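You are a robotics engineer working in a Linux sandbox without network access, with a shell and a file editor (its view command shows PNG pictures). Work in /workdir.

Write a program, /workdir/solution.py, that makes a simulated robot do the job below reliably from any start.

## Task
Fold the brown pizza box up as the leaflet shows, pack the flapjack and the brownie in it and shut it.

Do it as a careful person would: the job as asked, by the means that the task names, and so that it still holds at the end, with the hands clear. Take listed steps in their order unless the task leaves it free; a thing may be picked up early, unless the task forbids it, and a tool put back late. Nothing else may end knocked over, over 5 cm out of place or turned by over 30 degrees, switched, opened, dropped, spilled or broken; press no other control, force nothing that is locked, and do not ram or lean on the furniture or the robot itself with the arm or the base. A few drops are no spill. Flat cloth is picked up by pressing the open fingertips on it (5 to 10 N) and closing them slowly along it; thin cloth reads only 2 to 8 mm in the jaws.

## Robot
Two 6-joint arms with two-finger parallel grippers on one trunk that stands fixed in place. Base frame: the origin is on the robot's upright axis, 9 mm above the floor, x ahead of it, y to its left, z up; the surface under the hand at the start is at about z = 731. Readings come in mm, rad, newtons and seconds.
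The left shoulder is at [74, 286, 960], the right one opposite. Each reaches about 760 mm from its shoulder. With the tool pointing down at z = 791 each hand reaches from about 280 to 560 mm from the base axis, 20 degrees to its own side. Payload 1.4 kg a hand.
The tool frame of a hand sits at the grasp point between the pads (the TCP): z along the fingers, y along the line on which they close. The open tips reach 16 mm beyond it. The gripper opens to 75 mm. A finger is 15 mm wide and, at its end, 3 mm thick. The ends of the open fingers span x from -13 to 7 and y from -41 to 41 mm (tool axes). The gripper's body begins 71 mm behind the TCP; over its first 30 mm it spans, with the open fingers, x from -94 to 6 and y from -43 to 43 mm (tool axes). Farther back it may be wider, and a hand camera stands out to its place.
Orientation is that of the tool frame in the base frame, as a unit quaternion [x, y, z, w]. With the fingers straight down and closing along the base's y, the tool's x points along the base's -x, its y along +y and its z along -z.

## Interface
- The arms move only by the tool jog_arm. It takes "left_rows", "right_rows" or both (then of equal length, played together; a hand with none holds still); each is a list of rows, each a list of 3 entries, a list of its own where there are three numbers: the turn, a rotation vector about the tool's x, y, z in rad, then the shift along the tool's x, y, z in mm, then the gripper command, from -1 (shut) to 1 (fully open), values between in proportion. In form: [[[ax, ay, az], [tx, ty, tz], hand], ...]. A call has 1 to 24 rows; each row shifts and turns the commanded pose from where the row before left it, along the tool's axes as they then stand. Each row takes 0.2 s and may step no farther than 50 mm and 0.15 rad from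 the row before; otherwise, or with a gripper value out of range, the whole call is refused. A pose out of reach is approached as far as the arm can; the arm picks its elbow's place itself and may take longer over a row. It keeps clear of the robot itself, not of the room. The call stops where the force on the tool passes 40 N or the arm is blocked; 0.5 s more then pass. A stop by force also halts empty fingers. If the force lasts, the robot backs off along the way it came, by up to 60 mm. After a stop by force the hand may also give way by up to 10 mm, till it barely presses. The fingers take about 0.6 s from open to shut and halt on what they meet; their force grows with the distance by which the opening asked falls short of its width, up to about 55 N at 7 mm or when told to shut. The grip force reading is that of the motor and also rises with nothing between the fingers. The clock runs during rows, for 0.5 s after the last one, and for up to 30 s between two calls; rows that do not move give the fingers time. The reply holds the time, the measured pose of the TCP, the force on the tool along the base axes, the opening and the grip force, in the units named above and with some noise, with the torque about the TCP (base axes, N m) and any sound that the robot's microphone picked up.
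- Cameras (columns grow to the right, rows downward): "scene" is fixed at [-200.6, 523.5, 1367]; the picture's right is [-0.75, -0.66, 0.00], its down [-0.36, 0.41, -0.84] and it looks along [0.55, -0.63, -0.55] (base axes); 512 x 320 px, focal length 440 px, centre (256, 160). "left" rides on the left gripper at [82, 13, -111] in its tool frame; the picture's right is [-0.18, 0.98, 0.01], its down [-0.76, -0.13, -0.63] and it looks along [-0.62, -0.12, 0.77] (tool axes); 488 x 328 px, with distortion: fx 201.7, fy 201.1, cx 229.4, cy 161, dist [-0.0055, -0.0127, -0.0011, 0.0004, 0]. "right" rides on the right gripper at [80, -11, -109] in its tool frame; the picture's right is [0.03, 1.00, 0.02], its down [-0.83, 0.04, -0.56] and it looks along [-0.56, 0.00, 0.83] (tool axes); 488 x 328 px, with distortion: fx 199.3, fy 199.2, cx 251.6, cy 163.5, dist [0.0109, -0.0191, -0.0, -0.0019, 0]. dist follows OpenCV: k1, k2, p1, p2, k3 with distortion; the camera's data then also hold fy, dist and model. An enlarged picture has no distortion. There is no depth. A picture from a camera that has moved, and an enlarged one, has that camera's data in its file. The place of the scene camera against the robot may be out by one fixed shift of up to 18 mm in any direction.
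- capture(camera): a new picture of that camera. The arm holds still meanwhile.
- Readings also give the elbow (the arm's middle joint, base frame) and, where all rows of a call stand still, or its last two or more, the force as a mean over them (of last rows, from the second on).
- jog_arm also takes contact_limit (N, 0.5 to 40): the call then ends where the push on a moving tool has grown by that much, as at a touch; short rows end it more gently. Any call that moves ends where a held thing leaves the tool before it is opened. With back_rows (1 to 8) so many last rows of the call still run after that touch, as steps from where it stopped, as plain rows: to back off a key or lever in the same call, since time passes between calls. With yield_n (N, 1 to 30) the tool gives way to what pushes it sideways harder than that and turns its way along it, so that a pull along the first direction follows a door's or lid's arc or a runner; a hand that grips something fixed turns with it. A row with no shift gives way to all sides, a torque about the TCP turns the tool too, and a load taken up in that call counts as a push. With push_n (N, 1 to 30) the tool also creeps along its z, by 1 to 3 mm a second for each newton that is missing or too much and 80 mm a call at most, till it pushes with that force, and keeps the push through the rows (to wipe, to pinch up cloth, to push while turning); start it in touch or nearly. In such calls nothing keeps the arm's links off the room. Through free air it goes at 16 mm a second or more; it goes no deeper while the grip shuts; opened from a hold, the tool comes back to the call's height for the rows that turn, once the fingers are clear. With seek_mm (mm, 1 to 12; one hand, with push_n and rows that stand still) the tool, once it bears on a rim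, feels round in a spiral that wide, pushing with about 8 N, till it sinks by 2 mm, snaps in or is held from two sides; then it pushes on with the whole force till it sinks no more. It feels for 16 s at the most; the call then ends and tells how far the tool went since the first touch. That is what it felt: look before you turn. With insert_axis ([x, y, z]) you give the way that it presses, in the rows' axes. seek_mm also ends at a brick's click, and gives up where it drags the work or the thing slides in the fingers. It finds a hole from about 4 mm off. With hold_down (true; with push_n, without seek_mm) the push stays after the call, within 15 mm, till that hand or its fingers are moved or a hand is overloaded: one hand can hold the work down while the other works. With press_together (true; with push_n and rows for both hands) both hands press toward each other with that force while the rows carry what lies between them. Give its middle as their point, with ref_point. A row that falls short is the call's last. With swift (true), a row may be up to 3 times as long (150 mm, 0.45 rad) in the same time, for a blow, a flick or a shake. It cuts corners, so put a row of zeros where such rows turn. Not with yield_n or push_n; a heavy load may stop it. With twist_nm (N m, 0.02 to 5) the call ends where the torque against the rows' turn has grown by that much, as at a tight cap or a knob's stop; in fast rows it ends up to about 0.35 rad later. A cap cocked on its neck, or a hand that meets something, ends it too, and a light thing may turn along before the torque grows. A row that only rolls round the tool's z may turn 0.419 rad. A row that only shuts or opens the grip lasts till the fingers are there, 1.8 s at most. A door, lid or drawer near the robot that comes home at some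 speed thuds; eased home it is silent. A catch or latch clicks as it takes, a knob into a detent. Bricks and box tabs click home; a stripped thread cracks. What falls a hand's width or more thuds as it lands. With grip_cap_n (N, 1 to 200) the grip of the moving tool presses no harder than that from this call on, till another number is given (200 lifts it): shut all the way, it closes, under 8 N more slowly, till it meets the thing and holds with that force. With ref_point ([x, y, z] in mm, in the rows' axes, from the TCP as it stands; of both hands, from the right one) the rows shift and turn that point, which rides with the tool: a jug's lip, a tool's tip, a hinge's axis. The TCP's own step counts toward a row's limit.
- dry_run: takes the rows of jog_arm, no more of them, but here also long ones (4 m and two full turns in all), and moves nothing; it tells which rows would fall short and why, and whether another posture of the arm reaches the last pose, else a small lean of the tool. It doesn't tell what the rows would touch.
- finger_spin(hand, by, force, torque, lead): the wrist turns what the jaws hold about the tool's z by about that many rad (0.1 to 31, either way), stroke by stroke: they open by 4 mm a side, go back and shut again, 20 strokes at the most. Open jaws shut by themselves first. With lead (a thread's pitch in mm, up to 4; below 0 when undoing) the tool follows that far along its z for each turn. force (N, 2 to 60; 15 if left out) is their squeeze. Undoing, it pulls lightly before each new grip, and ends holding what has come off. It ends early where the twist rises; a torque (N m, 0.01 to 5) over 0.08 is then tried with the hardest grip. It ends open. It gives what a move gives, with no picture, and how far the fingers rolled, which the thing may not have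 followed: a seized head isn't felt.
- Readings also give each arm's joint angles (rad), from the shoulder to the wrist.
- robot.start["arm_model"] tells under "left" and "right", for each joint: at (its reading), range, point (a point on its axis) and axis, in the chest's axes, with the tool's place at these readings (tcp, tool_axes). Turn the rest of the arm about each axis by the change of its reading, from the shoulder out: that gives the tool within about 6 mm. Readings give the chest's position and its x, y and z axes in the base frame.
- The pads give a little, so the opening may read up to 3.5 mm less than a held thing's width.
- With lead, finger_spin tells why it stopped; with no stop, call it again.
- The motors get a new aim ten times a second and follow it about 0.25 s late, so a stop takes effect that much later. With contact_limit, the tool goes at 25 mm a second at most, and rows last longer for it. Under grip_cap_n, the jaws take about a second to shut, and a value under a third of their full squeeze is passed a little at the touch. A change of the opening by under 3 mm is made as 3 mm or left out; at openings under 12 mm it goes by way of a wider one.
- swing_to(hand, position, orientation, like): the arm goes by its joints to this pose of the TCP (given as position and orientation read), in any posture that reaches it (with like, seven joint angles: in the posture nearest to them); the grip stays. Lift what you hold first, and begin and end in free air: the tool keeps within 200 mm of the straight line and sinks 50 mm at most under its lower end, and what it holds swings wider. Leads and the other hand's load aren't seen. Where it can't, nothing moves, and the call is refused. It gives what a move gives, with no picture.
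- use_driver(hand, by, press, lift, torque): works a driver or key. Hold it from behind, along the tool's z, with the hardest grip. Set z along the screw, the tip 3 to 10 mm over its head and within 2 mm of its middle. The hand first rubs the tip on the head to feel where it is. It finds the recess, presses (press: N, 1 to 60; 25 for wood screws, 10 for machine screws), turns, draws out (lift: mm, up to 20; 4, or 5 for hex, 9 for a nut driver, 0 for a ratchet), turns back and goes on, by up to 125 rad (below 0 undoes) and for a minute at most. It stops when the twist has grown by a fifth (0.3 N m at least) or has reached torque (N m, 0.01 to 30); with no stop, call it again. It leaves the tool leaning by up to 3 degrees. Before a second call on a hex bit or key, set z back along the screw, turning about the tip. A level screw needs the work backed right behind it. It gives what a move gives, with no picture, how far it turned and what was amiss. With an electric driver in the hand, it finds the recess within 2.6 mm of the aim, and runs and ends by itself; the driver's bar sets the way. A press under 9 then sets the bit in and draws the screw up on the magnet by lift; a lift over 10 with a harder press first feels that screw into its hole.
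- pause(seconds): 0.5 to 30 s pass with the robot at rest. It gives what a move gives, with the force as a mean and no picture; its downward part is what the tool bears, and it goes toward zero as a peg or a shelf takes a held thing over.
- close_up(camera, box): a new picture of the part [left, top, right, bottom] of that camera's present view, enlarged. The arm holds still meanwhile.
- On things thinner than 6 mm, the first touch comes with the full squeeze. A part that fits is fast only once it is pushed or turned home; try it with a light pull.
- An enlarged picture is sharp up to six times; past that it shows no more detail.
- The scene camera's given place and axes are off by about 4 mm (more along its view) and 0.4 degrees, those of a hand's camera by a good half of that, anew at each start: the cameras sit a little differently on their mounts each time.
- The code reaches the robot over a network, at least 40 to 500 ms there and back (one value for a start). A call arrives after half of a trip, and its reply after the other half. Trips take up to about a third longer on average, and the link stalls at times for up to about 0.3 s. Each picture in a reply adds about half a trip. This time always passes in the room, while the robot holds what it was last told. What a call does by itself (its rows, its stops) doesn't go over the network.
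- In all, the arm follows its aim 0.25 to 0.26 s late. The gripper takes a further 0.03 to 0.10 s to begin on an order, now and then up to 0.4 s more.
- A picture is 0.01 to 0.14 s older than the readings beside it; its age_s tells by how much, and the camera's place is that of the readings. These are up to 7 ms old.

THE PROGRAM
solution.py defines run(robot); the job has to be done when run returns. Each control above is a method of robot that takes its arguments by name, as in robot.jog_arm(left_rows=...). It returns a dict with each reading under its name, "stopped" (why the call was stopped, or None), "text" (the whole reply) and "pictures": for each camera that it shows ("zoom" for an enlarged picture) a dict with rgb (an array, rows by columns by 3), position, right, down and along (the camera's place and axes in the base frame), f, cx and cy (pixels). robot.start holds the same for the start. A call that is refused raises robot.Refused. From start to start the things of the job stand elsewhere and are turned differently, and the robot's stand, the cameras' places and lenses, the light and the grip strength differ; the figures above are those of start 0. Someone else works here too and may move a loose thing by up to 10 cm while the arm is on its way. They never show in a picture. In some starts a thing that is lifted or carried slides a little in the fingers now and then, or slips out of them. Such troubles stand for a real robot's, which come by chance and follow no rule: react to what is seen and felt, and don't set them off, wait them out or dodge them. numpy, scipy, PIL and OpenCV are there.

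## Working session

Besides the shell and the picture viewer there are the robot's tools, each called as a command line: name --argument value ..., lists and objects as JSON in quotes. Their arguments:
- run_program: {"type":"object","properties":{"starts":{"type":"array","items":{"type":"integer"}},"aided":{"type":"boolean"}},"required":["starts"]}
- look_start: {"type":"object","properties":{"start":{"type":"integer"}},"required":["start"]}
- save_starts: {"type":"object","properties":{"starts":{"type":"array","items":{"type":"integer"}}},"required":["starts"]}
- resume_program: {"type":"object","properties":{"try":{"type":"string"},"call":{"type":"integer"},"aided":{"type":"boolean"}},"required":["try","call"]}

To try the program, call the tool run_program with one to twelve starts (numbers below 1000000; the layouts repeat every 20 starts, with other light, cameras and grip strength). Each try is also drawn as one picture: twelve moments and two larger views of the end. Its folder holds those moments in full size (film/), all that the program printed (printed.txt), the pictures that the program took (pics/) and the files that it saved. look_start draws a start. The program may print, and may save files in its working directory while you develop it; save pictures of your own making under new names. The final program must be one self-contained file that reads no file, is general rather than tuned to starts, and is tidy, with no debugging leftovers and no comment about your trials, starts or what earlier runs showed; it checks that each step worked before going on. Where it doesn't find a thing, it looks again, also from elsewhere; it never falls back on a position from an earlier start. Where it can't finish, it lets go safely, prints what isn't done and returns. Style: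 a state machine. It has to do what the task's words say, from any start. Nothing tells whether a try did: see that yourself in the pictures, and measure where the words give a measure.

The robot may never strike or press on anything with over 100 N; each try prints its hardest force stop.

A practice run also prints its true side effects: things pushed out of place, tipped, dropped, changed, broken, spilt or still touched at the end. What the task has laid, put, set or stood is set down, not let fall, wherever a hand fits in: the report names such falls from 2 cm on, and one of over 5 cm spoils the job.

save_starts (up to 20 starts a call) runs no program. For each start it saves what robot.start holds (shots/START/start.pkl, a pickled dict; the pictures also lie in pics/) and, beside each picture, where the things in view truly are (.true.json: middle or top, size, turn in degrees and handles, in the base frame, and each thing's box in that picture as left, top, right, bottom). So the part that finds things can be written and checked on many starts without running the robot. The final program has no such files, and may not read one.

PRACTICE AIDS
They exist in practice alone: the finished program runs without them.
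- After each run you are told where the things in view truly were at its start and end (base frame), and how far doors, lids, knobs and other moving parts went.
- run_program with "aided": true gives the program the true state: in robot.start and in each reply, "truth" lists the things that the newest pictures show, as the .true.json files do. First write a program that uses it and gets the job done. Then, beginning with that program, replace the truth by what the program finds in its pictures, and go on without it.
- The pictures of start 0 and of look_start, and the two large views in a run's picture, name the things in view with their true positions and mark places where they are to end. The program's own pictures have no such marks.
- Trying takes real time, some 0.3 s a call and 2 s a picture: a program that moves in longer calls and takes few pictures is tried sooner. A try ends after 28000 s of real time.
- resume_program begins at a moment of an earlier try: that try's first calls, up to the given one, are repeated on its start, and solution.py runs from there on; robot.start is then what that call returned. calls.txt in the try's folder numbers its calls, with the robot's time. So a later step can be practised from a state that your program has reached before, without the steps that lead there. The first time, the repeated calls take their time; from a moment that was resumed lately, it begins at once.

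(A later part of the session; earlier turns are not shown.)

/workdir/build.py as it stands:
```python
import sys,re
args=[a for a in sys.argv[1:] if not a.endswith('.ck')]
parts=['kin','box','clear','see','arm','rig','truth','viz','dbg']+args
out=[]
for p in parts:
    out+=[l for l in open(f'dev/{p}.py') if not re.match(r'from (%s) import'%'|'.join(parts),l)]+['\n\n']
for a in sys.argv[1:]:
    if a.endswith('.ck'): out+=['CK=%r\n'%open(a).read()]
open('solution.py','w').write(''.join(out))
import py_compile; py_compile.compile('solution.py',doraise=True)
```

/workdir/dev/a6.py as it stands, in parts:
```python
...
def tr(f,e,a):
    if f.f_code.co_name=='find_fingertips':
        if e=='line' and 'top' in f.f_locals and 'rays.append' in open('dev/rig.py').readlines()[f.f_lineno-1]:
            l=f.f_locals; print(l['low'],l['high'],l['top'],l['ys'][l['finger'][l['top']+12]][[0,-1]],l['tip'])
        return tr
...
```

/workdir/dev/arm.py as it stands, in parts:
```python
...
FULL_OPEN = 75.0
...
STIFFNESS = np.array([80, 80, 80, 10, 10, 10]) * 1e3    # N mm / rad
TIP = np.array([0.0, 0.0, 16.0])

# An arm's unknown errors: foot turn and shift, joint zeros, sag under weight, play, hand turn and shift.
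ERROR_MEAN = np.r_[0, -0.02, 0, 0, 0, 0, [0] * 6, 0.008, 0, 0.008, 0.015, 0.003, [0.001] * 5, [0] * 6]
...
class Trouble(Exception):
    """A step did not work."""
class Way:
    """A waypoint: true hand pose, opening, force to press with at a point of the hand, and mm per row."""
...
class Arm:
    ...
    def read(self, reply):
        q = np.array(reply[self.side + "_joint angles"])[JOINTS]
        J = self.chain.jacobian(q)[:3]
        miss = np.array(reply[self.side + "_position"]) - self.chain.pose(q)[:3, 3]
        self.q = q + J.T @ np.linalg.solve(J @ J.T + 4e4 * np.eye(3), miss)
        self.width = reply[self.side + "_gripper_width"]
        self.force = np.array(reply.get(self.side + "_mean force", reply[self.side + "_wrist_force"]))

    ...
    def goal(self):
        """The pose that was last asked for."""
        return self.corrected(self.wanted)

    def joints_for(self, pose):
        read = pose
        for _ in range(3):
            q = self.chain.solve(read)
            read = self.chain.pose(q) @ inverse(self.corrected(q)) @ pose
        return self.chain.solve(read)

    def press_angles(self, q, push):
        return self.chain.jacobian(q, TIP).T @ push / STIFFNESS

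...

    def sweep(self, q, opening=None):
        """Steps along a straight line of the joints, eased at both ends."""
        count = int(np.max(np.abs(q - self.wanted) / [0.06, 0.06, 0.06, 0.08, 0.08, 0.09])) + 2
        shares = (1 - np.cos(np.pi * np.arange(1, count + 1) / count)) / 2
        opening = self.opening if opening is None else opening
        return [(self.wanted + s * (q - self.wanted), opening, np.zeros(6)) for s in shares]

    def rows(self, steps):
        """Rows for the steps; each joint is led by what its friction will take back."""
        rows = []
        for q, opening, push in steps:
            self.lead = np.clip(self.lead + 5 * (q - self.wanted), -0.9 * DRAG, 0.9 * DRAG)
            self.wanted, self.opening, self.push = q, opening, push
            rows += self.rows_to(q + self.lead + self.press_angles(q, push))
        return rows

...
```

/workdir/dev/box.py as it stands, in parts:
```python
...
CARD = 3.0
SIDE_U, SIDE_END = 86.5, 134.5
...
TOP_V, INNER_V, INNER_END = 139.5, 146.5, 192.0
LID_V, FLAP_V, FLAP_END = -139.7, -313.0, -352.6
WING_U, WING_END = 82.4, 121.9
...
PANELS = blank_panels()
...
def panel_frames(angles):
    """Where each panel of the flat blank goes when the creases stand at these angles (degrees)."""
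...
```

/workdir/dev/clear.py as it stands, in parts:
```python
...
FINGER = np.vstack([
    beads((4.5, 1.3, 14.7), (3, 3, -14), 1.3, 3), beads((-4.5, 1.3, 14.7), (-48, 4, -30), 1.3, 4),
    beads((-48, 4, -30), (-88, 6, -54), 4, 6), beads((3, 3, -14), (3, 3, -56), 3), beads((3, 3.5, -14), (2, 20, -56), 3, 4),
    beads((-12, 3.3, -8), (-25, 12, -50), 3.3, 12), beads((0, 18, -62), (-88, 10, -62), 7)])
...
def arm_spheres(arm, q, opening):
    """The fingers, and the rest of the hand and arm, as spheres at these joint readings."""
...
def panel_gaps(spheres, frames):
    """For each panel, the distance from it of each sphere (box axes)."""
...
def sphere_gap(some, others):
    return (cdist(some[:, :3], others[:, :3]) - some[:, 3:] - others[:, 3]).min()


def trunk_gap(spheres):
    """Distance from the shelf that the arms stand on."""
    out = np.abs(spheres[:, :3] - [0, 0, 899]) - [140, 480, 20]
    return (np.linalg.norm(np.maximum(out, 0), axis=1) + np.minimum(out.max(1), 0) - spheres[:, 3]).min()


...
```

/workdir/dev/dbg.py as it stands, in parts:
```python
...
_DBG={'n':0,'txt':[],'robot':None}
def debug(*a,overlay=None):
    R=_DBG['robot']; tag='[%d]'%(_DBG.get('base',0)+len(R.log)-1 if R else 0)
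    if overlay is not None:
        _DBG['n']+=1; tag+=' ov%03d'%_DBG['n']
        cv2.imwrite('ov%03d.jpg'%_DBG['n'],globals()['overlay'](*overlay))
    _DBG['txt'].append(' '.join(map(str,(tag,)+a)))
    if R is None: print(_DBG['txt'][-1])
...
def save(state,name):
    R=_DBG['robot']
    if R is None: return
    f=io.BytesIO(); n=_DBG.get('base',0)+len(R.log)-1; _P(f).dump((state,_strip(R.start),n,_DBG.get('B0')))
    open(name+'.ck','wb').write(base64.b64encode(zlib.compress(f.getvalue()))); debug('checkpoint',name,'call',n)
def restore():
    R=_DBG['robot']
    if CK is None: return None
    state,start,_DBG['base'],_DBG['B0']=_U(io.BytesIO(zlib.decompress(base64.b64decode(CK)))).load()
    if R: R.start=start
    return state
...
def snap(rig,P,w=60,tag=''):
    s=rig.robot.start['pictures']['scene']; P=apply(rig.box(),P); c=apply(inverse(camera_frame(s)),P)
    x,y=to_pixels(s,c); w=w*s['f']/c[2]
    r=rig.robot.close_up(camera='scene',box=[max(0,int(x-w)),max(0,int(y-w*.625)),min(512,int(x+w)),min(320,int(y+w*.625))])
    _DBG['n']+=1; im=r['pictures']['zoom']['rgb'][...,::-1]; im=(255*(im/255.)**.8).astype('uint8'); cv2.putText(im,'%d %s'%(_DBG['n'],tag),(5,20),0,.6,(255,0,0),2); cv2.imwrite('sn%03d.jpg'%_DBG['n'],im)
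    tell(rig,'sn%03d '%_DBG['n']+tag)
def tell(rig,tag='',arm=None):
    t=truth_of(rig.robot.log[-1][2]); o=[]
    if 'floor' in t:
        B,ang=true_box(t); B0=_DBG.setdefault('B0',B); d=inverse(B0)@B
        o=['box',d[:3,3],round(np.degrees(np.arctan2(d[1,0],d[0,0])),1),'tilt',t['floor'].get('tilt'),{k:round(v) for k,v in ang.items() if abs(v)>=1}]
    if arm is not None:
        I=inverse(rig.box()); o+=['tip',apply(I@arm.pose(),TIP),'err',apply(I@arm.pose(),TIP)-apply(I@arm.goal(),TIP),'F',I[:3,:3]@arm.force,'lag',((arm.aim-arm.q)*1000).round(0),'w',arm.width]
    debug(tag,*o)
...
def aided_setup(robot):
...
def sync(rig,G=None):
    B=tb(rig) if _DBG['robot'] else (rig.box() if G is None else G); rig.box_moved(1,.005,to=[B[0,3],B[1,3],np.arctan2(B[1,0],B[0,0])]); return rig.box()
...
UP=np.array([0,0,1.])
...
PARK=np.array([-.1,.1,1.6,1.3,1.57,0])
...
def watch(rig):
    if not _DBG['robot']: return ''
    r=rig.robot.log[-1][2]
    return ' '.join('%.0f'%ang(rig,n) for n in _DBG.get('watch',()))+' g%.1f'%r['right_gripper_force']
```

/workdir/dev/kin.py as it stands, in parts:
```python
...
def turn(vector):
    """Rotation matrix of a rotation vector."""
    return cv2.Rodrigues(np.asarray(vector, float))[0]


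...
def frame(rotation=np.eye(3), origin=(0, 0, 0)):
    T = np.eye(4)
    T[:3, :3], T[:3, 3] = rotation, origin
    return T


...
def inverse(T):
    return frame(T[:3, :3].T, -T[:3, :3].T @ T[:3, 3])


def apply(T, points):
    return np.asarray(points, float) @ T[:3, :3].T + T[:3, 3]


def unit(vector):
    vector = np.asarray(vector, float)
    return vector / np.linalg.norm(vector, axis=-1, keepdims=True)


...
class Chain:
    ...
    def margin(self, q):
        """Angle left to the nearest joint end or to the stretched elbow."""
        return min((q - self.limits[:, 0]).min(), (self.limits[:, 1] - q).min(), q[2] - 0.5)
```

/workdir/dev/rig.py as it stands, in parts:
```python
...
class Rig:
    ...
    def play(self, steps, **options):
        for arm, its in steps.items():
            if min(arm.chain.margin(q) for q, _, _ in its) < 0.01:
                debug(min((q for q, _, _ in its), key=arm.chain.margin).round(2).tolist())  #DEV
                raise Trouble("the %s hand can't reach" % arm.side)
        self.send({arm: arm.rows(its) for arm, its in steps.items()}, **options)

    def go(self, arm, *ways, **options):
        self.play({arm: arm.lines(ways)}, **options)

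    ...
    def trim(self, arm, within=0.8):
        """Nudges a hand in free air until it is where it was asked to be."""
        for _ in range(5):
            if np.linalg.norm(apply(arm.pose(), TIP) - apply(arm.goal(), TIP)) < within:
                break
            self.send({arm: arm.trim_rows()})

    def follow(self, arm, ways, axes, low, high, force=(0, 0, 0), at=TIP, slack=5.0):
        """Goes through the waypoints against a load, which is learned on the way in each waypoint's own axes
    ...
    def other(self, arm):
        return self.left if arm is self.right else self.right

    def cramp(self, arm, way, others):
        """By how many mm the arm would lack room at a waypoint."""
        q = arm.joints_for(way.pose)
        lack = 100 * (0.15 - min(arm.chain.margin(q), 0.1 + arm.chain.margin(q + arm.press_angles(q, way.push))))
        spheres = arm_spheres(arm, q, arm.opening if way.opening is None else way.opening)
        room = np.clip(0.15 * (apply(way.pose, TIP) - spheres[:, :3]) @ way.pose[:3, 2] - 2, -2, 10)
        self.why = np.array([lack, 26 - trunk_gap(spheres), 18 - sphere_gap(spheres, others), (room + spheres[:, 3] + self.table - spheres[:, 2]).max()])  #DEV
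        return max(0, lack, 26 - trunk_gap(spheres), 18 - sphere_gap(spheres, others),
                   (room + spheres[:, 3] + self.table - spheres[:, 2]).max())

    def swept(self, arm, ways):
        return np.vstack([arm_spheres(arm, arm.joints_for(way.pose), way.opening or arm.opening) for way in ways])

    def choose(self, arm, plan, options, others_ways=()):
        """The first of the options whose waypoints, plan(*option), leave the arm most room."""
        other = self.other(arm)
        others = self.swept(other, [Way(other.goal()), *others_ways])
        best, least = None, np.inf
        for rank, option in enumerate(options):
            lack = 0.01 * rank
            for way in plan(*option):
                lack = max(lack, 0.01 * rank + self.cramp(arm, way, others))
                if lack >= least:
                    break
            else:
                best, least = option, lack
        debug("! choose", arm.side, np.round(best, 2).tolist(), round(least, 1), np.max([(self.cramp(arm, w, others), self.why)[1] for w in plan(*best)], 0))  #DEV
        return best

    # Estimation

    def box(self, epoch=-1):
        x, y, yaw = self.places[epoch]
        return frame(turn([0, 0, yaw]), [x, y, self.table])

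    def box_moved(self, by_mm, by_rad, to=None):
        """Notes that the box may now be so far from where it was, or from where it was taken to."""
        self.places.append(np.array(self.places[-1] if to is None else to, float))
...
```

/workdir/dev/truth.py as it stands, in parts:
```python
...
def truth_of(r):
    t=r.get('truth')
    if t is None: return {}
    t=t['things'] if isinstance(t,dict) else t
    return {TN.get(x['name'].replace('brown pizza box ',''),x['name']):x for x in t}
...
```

```bash
cd /workdir && python3 - <<'E'
s=open('dev/clear.py').read()
s=s.replace("[0, 0, 899]) - [140, 480, 20]","[0, 0, 840]) - [150, 440, 25]")
open('dev/clear.py','w').write(s)
s=open('dev/arm.py').read()
s=s.replace("TIP = np.array([0.0, 0.0, 16.0])","TIP = np.array([0.0, 0.0, 16.0])\nUP = np.array([0.0, 0.0, 1.0])\nPARKED = np.array([-0.1, 0.1, 1.6, 1.3, 1.57, 0.0])")
open('dev/arm.py','w').write(s)
s=open('dev/rig.py').read()
i=s.index("    def cramp("); j=s.index("    # Estimation")
s=s[:i]+'''    def swept(self, arm, ways=()):
        """The spheres that an arm fills now and at these waypoints."""
        return np.vstack([arm_spheres(arm, arm.q, arm.width)]
                         + [arm_spheres(arm, arm.joints_for(way.pose), way.opening) for way in ways])

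    def cramp(self, arm, q, opening, push, others, touching=True):
        """By how many mm the arm would lack room; when touching, its fingers may be at the box."""
        aim = q + arm.press_angles(q, push)
        lack = 100 * (0.15 - min(arm.chain.margin(q), 0.1 + arm.chain.margin(aim)))
        self.why = [lack]  #DEV
        if lack > 14:
            return 20 + lack
        spheres = arm_spheres(arm, q, opening)
        aimed = arm_spheres(arm, aim, opening) if push.any() else spheres
        bulk = spheres[2 * len(FINGER) * touching:].copy()
        bulk[:, :3] = apply(inverse(self.box()), bulk[:, :3])
        box_gap = min(gaps.min() for gaps in panel_gaps(bulk, panel_frames(self.angles)).values())
        lacks = [lack, 40 - min(trunk_gap(spheres), trunk_gap(aimed)), 22 - sphere_gap(spheres, others),
                 12 - box_gap, 15 - (bulk[:, 2] - bulk[:, 3]).min()]
        self.why = lacks  #DEV
        return max(0, *lacks)

    def choose(self, arm, plan, options, others_ways=()):
        """The first of the options whose waypoints, plan(option), leave the arm most room."""
        others = self.swept(self.other(arm), others_ways)
        best, least = None, np.inf
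        for rank, option in enumerate(options):
            lack = handicap = 2 * rank / len(options)
            if handicap >= least:
                break
            for way in plan(option):
                lack = max(lack, handicap + self.cramp(arm, arm.joints_for(way.pose), way.opening, way.push, others))
                if lack >= least:
                    break
            else:
                best, least = option, lack
        debug("! choose", arm.side, best, round(least, 1), max([(self.cramp(arm, arm.joints_for(w.pose), w.opening, w.push, others), np.round(self.why).tolist()) for w in plan(best)])[1] if least > 2 else "")  #DEV
        if least > 14:
            raise Trouble("the %s hand has no room to work" % arm.side)
        return best

    def travel(self, arm, q, opening=FULL_OPEN):
        """Takes a hand through free air to these joint angles, round the other arm and over the box."""
        others = self.swept(self.other(arm))

        def raised(q, by):
            return q + [0, -0.45 * by, -0.25 * by, np.clip(0.7 * by, 0, 1.3 - q[3]), 0, 0]

        def lack(route):
            return max(self.cramp(arm, a + share * (b - a), FULL_OPEN, np.zeros(6), others, touching=False)
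                       for a, b in zip(route, route[1:]) for share in np.arange(0.05, 1, 0.1))

        best, least = None, np.inf
        for by in (0, 0.25, 0.5, 0.9, 1.4):
            route = [arm.wanted] + [raised(arm.wanted, by), raised(q, by)] * (by > 0) + [q]
            cost = lack(route) + 2 * by
            if cost < least:
                best, least = route, cost
            if cost < 2 * by + 1:
                break
        if least > 5: debug("! travel", arm.side, least, np.round(self.why))  #DEV
        if least > 22:
            raise Trouble("the %s hand has no free way" % arm.side)
        self.play({arm: arm.sweep(best, opening)})

    def hover(self, arm, way, height=85.0):
        """Takes a hand to a height over a waypoint."""
        lift = self.table + height - apply(way.pose, TIP)[2]
        self.travel(arm, arm.joints_for(frame(origin=lift * UP) @ way.pose), way.opening)

    def lift_off(self, arm, height=85.0):
        """Stops pressing, where the hand has got to, and raises it straight up."""
        here = frame(arm.goal()[:3, :3], (arm.pose() if arm.push.any() else arm.goal())[:3, 3])
        lift = max(self.table + height - apply(here, TIP)[2], 10)
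        self.go(arm, Way(frame(origin=6 * UP) @ here, step=10), Way(frame(origin=lift * UP) @ here, step=15))

'''+s[j:]
open('dev/rig.py','w').write(s)
s=open('dev/arm.py').read()
i=s.index("    def sweep("); j=s.index("    def rows(")
s=s[:i]+'''    def sweep(self, route, opening=FULL_OPEN):
        """Steps along straight lines of the joints, eased at both ends."""
        if np.ndim(route) == 1: route = [self.wanted, route]  #DEV
        legs = (np.abs(np.diff(route, axis=0)) / [0.06, 0.06, 0.06, 0.08, 0.08, 0.09]).max(1) + 1e-6
        count = int(legs.sum()) + 2
        gone = legs.sum() * (1 - np.cos(np.pi * np.arange(1, count + 1) / count)) / 2
        joints = np.array([np.interp(gone, np.r_[0, legs.cumsum()], angles) for angles in np.transpose(route)])
        return [(q, opening, np.zeros(6)) for q in joints.T]

'''+s[j:]
open('dev/arm.py','w').write(s)
E
cat > dev/fold.py <<'E'
from rig import *  #DEV
from itertools import product

DEPTHS = {"side": SIDE_END - SIDE_U, "wing": WING_END - WING_U, "flap": FLAP_V - FLAP_END, "inne": INNER_END - INNER_V}
CREASE_MOMENT = 200.0       # N mm that it takes to bend a long crease
TILTS = (0, 10, -10, 20, -20, 30, -30, 40, -40)


def cos(degrees):
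    return np.cos(np.radians(degrees))


def sin(degrees):
    return np.sin(np.radians(degrees))


def on_panel(radius, angle):
    """Place (outward from the crease, above the table) on the outer face of a panel at this angle."""
    return np.array([radius * cos(angle) + CARD / 2 * sin(angle), radius * sin(angle) + CARD / 2 * (1 - cos(angle))])


class Stance:
    """A way for a hand to stand astride a crease that lies on the table, with an outer and an inner finger."""

    def __init__(self, rig, name, along, tilt, facing, lean=0):
        self.rig, self.name, self.along, self.tilt, self.facing, self.lean = rig, name, along, tilt, facing, lean

    def __repr__(self): return str((self.name, self.along, self.tilt, self.facing, self.lean))  #DEV

    def axes(self):
        """Outward, up and along the crease, from the table under it."""
        _, point, direction, _ = PANELS[self.name]
        out = np.array([*direction, 0.0])
        along = np.cross(out, UP)
        return self.rig.box() @ frame(np.c_[out, UP, along], np.r_[point, 0] + self.along * np.abs(along))

    def finger(self, width, which=1):
        """The lower inner corner of the outer (1) or inner (-1) fingertip, in the hand's axes."""
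        return TIP + [-5 * np.sign(self.tilt * self.facing), which * self.facing * width / 2, 0]

    def way(self, place, lean, width, push=(0, 0), which=1, opening=None, step=5.0):
        """That fingertip at a place (outward, up), the hand's top leaning outward by some degrees."""
        axes, at = self.axes(), self.finger(width, which)
        y, z = self.facing * np.array([cos(lean), -sin(lean), 0]), -np.array([sin(lean), cos(lean), 0])
        R = np.c_[np.cross(y, z), y, z] @ turn([0, np.radians(self.tilt) * self.facing, 0])
        return Way(axes @ frame(R, np.r_[place, 0] - R @ at), width if opening is None else opening,
                   axes[:3, :2] @ push, step, at)

    def swing_axes(self, angle):
        """Onward, toward the crease and along it, for a panel at this angle."""
        return self.axes()[:3, :3] @ turn([0, 0, np.radians(angle + 90)])


def stances(rig, name, alongs, leans=(0,)):
    return [Stance(rig, name, along, tilt, facing, lean)
            for tilt, lean, along, facing in product(TILTS, leans, alongs, (1, -1))]


def pressing_pose(rig, place, heading, tilt, facing, height=CARD):
    """Both open fingertips on a place of the blank, the hand's top tilted toward a heading."""
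    back = np.array([cos(heading), sin(heading), 0])
    z = -cos(tilt) * UP - sin(tilt) * back
    y = facing * np.cross(UP, back)
    R = np.c_[np.cross(y, z), y, z]
    return rig.box() @ frame(R, np.r_[place, height] - R @ (TIP - [4 * facing * (tilt > 0), 0, 0]))


def pressing_options(arm, places):
    sign = 1 if arm.side == "left" else -1
    return [(place, sign * heading, tilt, facing) for tilt, place, heading, facing
            in product((0, 15, 30, 40, 50), places, (90, 115, 65, 140, 40), (1, -1))]


def hold_down(rig, arm, places, others_ways, force=18.0):
    """Presses the blank on the table at one of these places, out of the other hand's way."""
    def plan(option):
        return [Way(pressing_pose(rig, *option), 50, -force * UP), Way(pressing_pose(rig, *option, 85), 50)]

    option = rig.choose(arm, plan, pressing_options(arm, places), others_ways)
    press = plan(option)[0]
    rig.hover(arm, press)
    rig.go(arm, Way(pressing_pose(rig, *option, 15), step=15), Way(press.pose, step=4), press)


def pry_up(rig, arm, name, alongs):
    """Lifts a flat panel's edge off the table: the inner finger holds the blank down, the outer one pinches
    the edge, and the hand rolls about the inner one. Gives whether the edge was caught."""
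    depth, load = DEPTHS[name[:4]], (-5, -25)
    foot = (depth + 6 - FULL_OPEN, CARD)

    def rolled(stance, angle, span, push=load):
        reach = on_panel(depth, angle) - (depth - span, CARD)
        lean = -np.degrees(np.arctan2(reach[1], reach[0]))
        return stance.way(foot, lean, np.linalg.norm(reach), push, -1, opening=50, step=4.5)

    stance = rig.choose(arm, lambda s: [s.way(foot, 3, FULL_OPEN, (0, load[1]), -1), rolled(s, 45, 69),
                                        s.way((foot[0], 85), 3, FULL_OPEN, which=-1)], stances(rig, name, alongs))
    above = stance.way((foot[0], 10), 4, FULL_OPEN, which=-1, step=12)
    rig.hover(arm, above)
    rig.go(arm, above)
    rig.trim(arm)
    rig.go(arm, stance.way(foot, 3, FULL_OPEN, which=-1, step=3), stance.way(foot, 3, FULL_OPEN, (0, load[1]), -1, step=8))
    rig.go(arm, stance.way(foot, 2.5, 69, load, -1, opening=50, step=100), rest=5, grip_cap_n=14)
    span = arm.width
    debug("pry", name, span)  #DEV
    caught = span > 60
    ways = [rolled(stance, angle, span) for angle in (15, 30, 45, 45)] if caught else []
    lean = -25 if caught else 2
    rig.go(arm, *ways, stance.way(foot, lean, span - 5, (0, -4), -1, opening=50, step=12),
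           stance.way((foot[0], 8), lean, FULL_OPEN, which=-1))
    rig.lift_off(arm)
    return caught


def bend_over(rig, arm, name, alongs, to_angle, holds):
    """Pushes a panel whose edge is off the table round its crease, while the other hand holds the blank."""
    depth, begin, width = DEPTHS[name[:4]], rig.angles[name], 45
    bite = min(depth * sin(begin), 14)

    def at(stance, angle, push=0.0):
        place = on_panel(depth, angle) - (0, bite) if angle < 80 else on_panel(depth - 13, angle)
        return stance.way(place, stance.lean, width, push * np.array([-sin(angle), cos(angle)]))

    def behind(stance, height):
        return stance.way((depth * cos(begin) + 7, height), stance.lean, width, step=12)

    def plan(stance):
        return [behind(stance, 85), at(stance, begin, 6), at(stance, 90, 8), at(stance, to_angle, 14)]

    holder = rig.other(arm)
    stance = rig.choose(arm, plan, stances(rig, name, alongs, (12, 5)))
    rig.hover(arm, behind(stance, 5))
    hold_down(rig, holder, holds, plan(stance))
    low = depth * sin(begin) - bite
    rig.go(arm, behind(stance, low + 6))
    rig.trim(arm, 1.5)
    rig.go(arm, stance.way((depth * cos(begin) + 2, low), stance.lean, width, (0, -2)))
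    angles = np.linspace(begin + 8, to_angle, int((to_angle - begin) / 16) + 1)
    reached = rig.follow(arm, [at(stance, angle) for angle in angles], map(stance.swing_axes, angles),
                         (3, 0, -2), (20, 4, 2), (CREASE_MOMENT / depth, 3, 0), stance.finger(width))
    debug("bent", name, watch(rig))  #DEV
    rig.go(arm, *[at(stance, angle) for angle in angles[angles > 60][::-2]])
    rig.lift_off(arm)
    rig.lift_off(holder)
    return reached == len(angles)


def drag_blank(rig, arm, to, places):
    """Slides the blank toward a place (x, y, yaw) with the open fingertips pressed on it."""
    shift = frame(turn([0, 0, to[2]]), [*to[:2], rig.table]) @ inverse(rig.box())

    def plan(option):
        pose, above = pressing_pose(rig, *option), pressing_pose(rig, *option, 85)
        return [Way(T, FULL_OPEN, -10 * UP) for T in (pose, shift @ pose)] + [Way(T, FULL_OPEN) for T in (above, shift @ above)]

    option = rig.choose(arm, plan, pressing_options(arm, places))
    first, last = plan(option)[:2]
    rig.hover(arm, first)
    rig.go(arm, Way(pressing_pose(rig, *option, 15), step=15), Way(first.pose, step=4), first)
    before = arm.pose()
    push = 4 * unit(last.pose[:3, 3] - first.pose[:3, 3]) - 10 * UP
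    rig.go(arm, Way(first.pose, push=push), Way(last.pose, push=push, step=6), last)
    moved = arm.pose() @ inverse(before) @ rig.box()
    rig.box_moved(6, 0.04, [*moved[:2, 3], np.arctan2(moved[1, 0], moved[0, 0])])
    rig.lift_off(arm)


def ear_way(rig, name, angle, heading, tilt, lift=0.0):
    """Shut fingertips against the outer face of an ear that stands on its side wall."""
    _, (u, v), (_, end), _ = PANELS[name]
    T = panel_frames({**rig.angles, name: angle})[name]
    tip = apply(T, [np.sign(u) * (SIDE_U + 27), v + end * 36, -5])
    back = np.array([0, end, 0])
    z = -cos(tilt) * UP - sin(tilt) * back
    y = unit(np.cross(z, [cos(heading), sin(heading), 0]))
    R = np.c_[np.cross(y, z), y, z]
    return Way(rig.box() @ frame(R, tip + lift * UP - R @ (TIP + [3, 0, 0])), 1, step=7)


def plan_ear(rig, arm, name, to_angle):
    begin, inward = rig.angles[name] - 20, 180 if name.endswith("+") else 0
    angles = np.linspace(begin, to_angle, 8)

    def plan(option):
        return ([ear_way(rig, name, begin, *option, 55)] + [ear_way(rig, name, angle, *option) for angle in angles]
                + [ear_way(rig, name, angle, *option) for angle in (to_angle - 25, to_angle - 50)]
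                + [ear_way(rig, name, to_angle - 60, *option, 55)])

    options = [(inward + 180 + off, tilt) for tilt in (0, 15, 25) for off in (0, 30, -30, 60, -60, 90, -90, 135, -135, 180)]
    return plan(rig.choose(arm, plan, options))


def tuck_ears(rig, arm, names, to_angle, holds):
    """Swings ears into the box while the other hand holds it."""
    plans = [plan_ear(rig, arm, name, to_angle) for name in names]
    hold_down(rig, rig.other(arm), holds, [way for ways in plans for way in ways[::2]], 12)
    for name, ways in zip(names, plans):
        rig.hover(arm, ways[0])
        rig.go(arm, *ways[1:9], grip_cap_n=200)
        rig.trim(arm, 3)
        debug("ear", name, watch(rig))  #DEV
        rig.go(arm, *ways[9:])
    rig.lift_off(rig.other(arm))
E
cat > dev/e9.py <<'E'
def sense(rig,guess={},G=None,tag=''):
    rig.angles.update(guess)
    if not _DBG['robot']: return
    sync(rig); rig.angles.update({n:x['now'] for n,x in truth_of(rig.robot.log[-1][2]).items() if 'now' in x}); tell(rig,tag)
def see(*n): _DBG['watch']=n
def s_far(rig):
    L,R=rig.arms; see('side+','front ear+')
    pry_up(rig,R,'side+',(0,-30,30)); sense(rig,{'side+':17})
    bend_over(rig,R,'side+',(-30,-55),145,[(-45,60)]); sense(rig,{'side+':85}); rig.travel(L,PARKED)
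def s_near(rig):
    L,R=rig.arms; see('side-','front ear-')
    drag_blank(rig,R,(400,rig.places[-1][1],0),[(0,-50)]); debug(rig.places[-1]); sense(rig)
    pry_up(rig,R,'side-',(0,-30,30)); sense(rig,{'side-':17})
    bend_over(rig,R,'side-',(-30,-55),145,[(25,60)]); sense(rig,{'side-':85}); rig.travel(L,PARKED)
def s_ears(rig):
    L,R=rig.arms
    for arm,e,v in ((R,'back',60),(L,'front',-60)):
        N=[e+' ear+',e+' ear-']; see(*N); rig.travel(rig.other(arm),PARKED)
        tuck_ears(rig,arm,N,150,[(0,v)]); sense(rig,dict.fromkeys(N,85))
STEPS=[s_far,s_near,s_ears]
def main(robot):
    rig=restore()
    if rig is None:
        rig=aided_setup(robot); rig.play({rig.left:rig.left.sweep(PARK)}); save(rig,'cal')
    snap(rig,(0,-80,0),330); sense(rig)
    for i in range(getattr(rig,'done',0),len(STEPS)):
        try: STEPS[i](rig)
        except Trouble as e: debug('!',str(e)[-300:]); snap(rig,(0,-80,0),330); break
        snap(rig,(0,-80,0),330); rig.done=i+1; save(rig,STEPS[i].__name__)
E
python3 build.py fold e9 runs/019_start9/cal.ck && time python3 mock.py 9
```

```text
[0] ! choose right ('side+', 0, 0, -1, 0) 0.0 
[0] ! choose right ('side+', -55, 0, 1, 12) 0.1 
[0] ! choose left ((-45, 60), 65, 0, -1) 0.2 
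[0] ! choose right ((0, -50), -90, 0, -1) 0.0 
[0] ! choose right ('side-', 0, 0, 1, 0) 0.0 
[0] ! choose right ('side-', -30, 0, 1, 12) 0.0 
[0] ! choose left ((25, 60), 65, 30, 1) 19.4 [-11.0, -167.0, 18.0, -54.0, -100.0]
[0] ! the left hand has no room to work
9 ok 72.8 s
real	0m1.870s
user	0m1.366s
sys	0m0.162s
```

```bash
cd /workdir && python3 - <<'E'
s=open('dev/rig.py').read()
i=s.index("    def swept("); j=s.index("    def travel(")
s=s[:i]+'''    def cramp(self, arm, q, opening, push=np.zeros(6), touching=True):
        """By how many mm the arm would lack room, and its spheres; when touching, its fingers may be at the box."""
        aim = q + arm.press_angles(q, push) if push.any() else q
        spheres = arm_spheres(arm, q, opening)
        aimed = arm_spheres(arm, aim, opening) if push.any() else spheres
        bulk = spheres[2 * len(FINGER) * touching:].copy()
        bulk[:, :3] = apply(inverse(self.box()), bulk[:, :3])
        box_gap = min(gaps.min() for gaps in panel_gaps(bulk, panel_frames(self.angles)).values())
        lacks = [120 * (0.15 - min(arm.chain.margin(q), 0.1 + arm.chain.margin(aim))),
                 40 - min(trunk_gap(spheres), trunk_gap(aimed)), 14 - box_gap, 16 - (bulk[:, 2] - bulk[:, 3]).min()]
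        self.why = lacks  #DEV
        return max(0, *lacks), spheres

    def rate(self, arm, plan, options):
        """(lack of room, option, spheres) for each option whose waypoints, plan(option), the arm can reach."""
        for rank, option in enumerate(options):
            worst, filled = 0, []
            for way in plan(option):
                lack, spheres = self.cramp(arm, arm.joints_for(way.pose), way.opening, way.push)
                worst = max(worst, lack)
                filled.append(spheres[spheres[:, 3] > 3.5])
                if worst > MOST_LACK:
                    break
            else:
                yield worst + 2 * rank / len(options), option, np.vstack(filled)

    def choose(self, arm, plan, options):
        """The first of the options that leave the arm most room."""
        other = self.other(arm)
        others = arm_spheres(other, other.q, other.width)
        best, least = None, MOST_LACK + 2
        for lack, option, spheres in self.rate(arm, plan, options):
            lack += max(0, ARMS_APART - sphere_gap(spheres, others))
            if lack < least:
                best, least = option, lack
            if least < 2:
                break
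        debug("! choose", arm.side, best, round(least, 1))  #DEV
        if best is None:
            raise Trouble("the %s hand has no room to work" % arm.side)
        return best

    def choose_both(self, arm, plan, options, others_plan, others_options):
        """An option for each arm, such that they can work side by side."""
        firsts, seconds = (sorted(self.rate(*its), key=lambda rated: rated[0]) for its in
                           ((arm, plan, options), (self.other(arm), others_plan, others_options)))
        best, least = None, MOST_LACK + 2
        for first, second in sorted(product(firsts[:50], seconds[:50]), key=lambda pair: pair[0][0] + pair[1][0]):
            if first[0] + second[0] >= least:
                break
            lack = first[0] + second[0] + max(0, ARMS_APART - sphere_gap(first[2], second[2]))
            if lack < least:
                best, least = (first[1], second[1]), lack
        debug("! choose", arm.side, best, round(least, 1), len(firsts), len(seconds))  #DEV
        if best is None:
            raise Trouble("the hands have no room to work together")
        return best

'''+s[j:]
s=s.replace('''        others = self.swept(self.other(arm))

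        def raised''','''        other = self.other(arm)
        others = arm_spheres(other, other.q, other.width)

        def raised''')
s=s.replace('''            return max(self.cramp(arm, a + share * (b - a), FULL_OPEN, np.zeros(6), others, touching=False)
                       for a, b in zip(route, route[1:]) for share in np.arange(0.05, 1, 0.1))
''','''            rooms = (self.cramp(arm, a + share * (b - a), FULL_OPEN, touching=False)
                     for a, b in zip(route, route[1:]) for share in np.arange(0.05, 1, 0.1))
            return max(max(own, ARMS_APART - sphere_gap(spheres, others)) for own, spheres in rooms)
''')
s=s.replace("\n\nAPEXES","from itertools import product\n\nARMS_APART = 24.0\nMOST_LACK = 13.0\nAPEXES")
open('dev/rig.py','w').write(s)
s=open('dev/fold.py').read()
i=s.index("def hold_down("); j=s.index("def pry_up(")
s=s[:i]+'''def choose_with_hold(rig, arm, plan, options, places, force):
    """An option for the working hand, and the waypoint at which the other one presses the blank down meanwhile."""
    def hold(option):
        return [Way(pressing_pose(rig, *option), 50, -force * UP), Way(pressing_pose(rig, *option, 85), 50)]

    option, holding = rig.choose_both(arm, plan, options, hold, pressing_options(rig.other(arm), places))
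    return option, hold(holding)[0]


def press_down(rig, arm, way):
    rig.hover(arm, way)
    rig.go(arm, Way(frame(origin=12 * UP) @ way.pose, step=15), Way(way.pose, step=4), way)


'''+s[j:]
s=s.replace('''    stance = rig.choose(arm, plan, stances(rig, name, alongs, (12, 5)))
    rig.hover(arm, behind(stance, 5))
    hold_down(rig, holder, holds, plan(stance))
''','''    stance, hold = choose_with_hold(rig, arm, plan, stances(rig, name, alongs, (12, 5)), holds, 18)
    rig.hover(arm, behind(stance, 5))
    press_down(rig, holder, hold)
''')
s=s.replace('''    rig.hover(arm, first)
    rig.go(arm, Way(pressing_pose(rig, *option, 15), step=15), Way(first.pose, step=4), first)
''','''    press_down(rig, arm, first)
''')
i=s.index("def plan_ear(")
s=s[:i]+'''def tuck_ear(rig, arm, name, to_angle, holds):
    """Swings an ear into the box while the other hand holds it."""
    angles = [*np.linspace(rig.angles[name] - 20, to_angle, 9), to_angle - 25, to_angle - 50]

    def plan(option):
        return [ear_way(rig, name, angles[0], *option, 55)] + [ear_way(rig, name, a, *option) for a in angles[:9:4]]

    outward = 0 if name.endswith("+") else 180
    options = [(outward + off, tilt) for tilt in (0, 15, 25) for off in (0, 30, -30, 60, -60, 90, -90, 135, -135, 180)]
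    option, hold = choose_with_hold(rig, arm, plan, options, holds, 12)
    ways = [ear_way(rig, name, angle, *option) for angle in angles]
    rig.hover(arm, ways[0])
    press_down(rig, rig.other(arm), hold)
    rig.go(arm, *ways[:9], grip_cap_n=200)
    rig.trim(arm, 3)
    debug("ear", name, watch(rig))  #DEV
    rig.go(arm, *ways[9:])
    rig.lift_off(arm)
    rig.lift_off(rig.other(arm))
'''
s=s.replace("from itertools import product\n","")
open('dev/fold.py','w').write(s)
s=open('dev/e9.py').read()
i=s.index("    for arm,e,v"); j=s.index("STEPS=")
s=s[:i]+'''    for arm,e,v in ((R,'back',55),(L,'front',-55)):
      for k in '+-':
        n=e+' ear'+k; see(n,'side'+k); rig.travel(rig.other(arm),PARKED)
        tuck_ear(rig,arm,n,150,[(0,v)]); sense(rig,{n:85})
'''+s[j:]
s=s.replace("[(25,60)]","[(25,60),(0,75)]")
open('dev/e9.py','w').write(s)
E
python3 build.py fold e9 runs/019_start9/cal.ck && time python3 mock.py 9
```

```text
[0] ! choose right ('side+', 0, 0, -1, 0) 0.0
[0] ! choose right (('side+', -55, 0, 1, 12), ((-45, 60), 65, 0, -1)) 0.3 47 29
[0] ! choose right ((0, -50), -90, 0, 1) 1.9
close: hands 407 trunk 146 margin 0.12 ['try: STEPS[i](rig)']
[0] ! choose right ('side-', 0, 0, 1, 0) 0.0
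[0] ! choose right (('side-', -55, 0, -1, 12), ((25, 60), 65, 15, 1)) 0.6 54 33
[0] ! choose right ((-135, 0), ((0, 55), 65, 15, 1)) 1.1 17 16
[0] ! choose right ((150, 0), ((0, 55), 65, 15, 1)) 0.7 21 16
[0] ! choose left ((30, 15), ((0, -55), -40, 0, 1)) 1.8 4 31
[0] ! choose left ((210, 0), ((0, -55), -40, 0, 1)) 0.4 18 31
9 ok 204.60000000000002 s
real	0m5.332s
user	0m5.283s
sys	0m0.056s
```

```bash
cd /workdir && ls dev runs | head -80 && wc -l dev/*.py
```

```text
dev:
a1.py
a2.py
a3.py
a4.py
a5.py
a6.py
a7.py
a8.py
arm.py
box.py
clear.py
dbg.py
e1.py
e2.py
e3.py
e4.py
e5.py
e6.py
e7.py
e8.py
e9.py
fold.py
kin.py
lags.py
lib0.py
rig.py
see.py
truth.py
viz.py

runs:
002_start6
004_start12
005_start12
005_start13
006_start6
006_start9
007_start6
008_start6
009_start9
010_start6
011_start9
012_start9
013_start9
014_start2
015_start2
016_start9
017_start9
018_start9
019_start9
020_start9
021_start9
022_start9
023_start9
024_start9
025_start9
026_start9
027_start9
   17 dev/a1.py
   24 dev/a2.py
   30 dev/a3.py
   17 dev/a4.py
   20 dev/a5.py
   15 dev/a6.py
   12 dev/a7.py
   24 dev/a8.py
  135 dev/arm.py
   73 dev/box.py
   55 dev/clear.py
  129 dev/dbg.py
   21 dev/e1.py
   31 dev/e2.py
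   23 dev/e3.py
   26 dev/e4.py
   20 dev/e5.py
   55 dev/e6.py
   47 dev/e7.py
   19 dev/e8.py
   30 dev/e9.py
  199 dev/fold.py
  107 dev/kin.py
   10 dev/lags.py
   41 dev/lib0.py
  289 dev/rig.py
  180 dev/see.py
   20 dev/truth.py
   14 dev/viz.py
 1683 total
```

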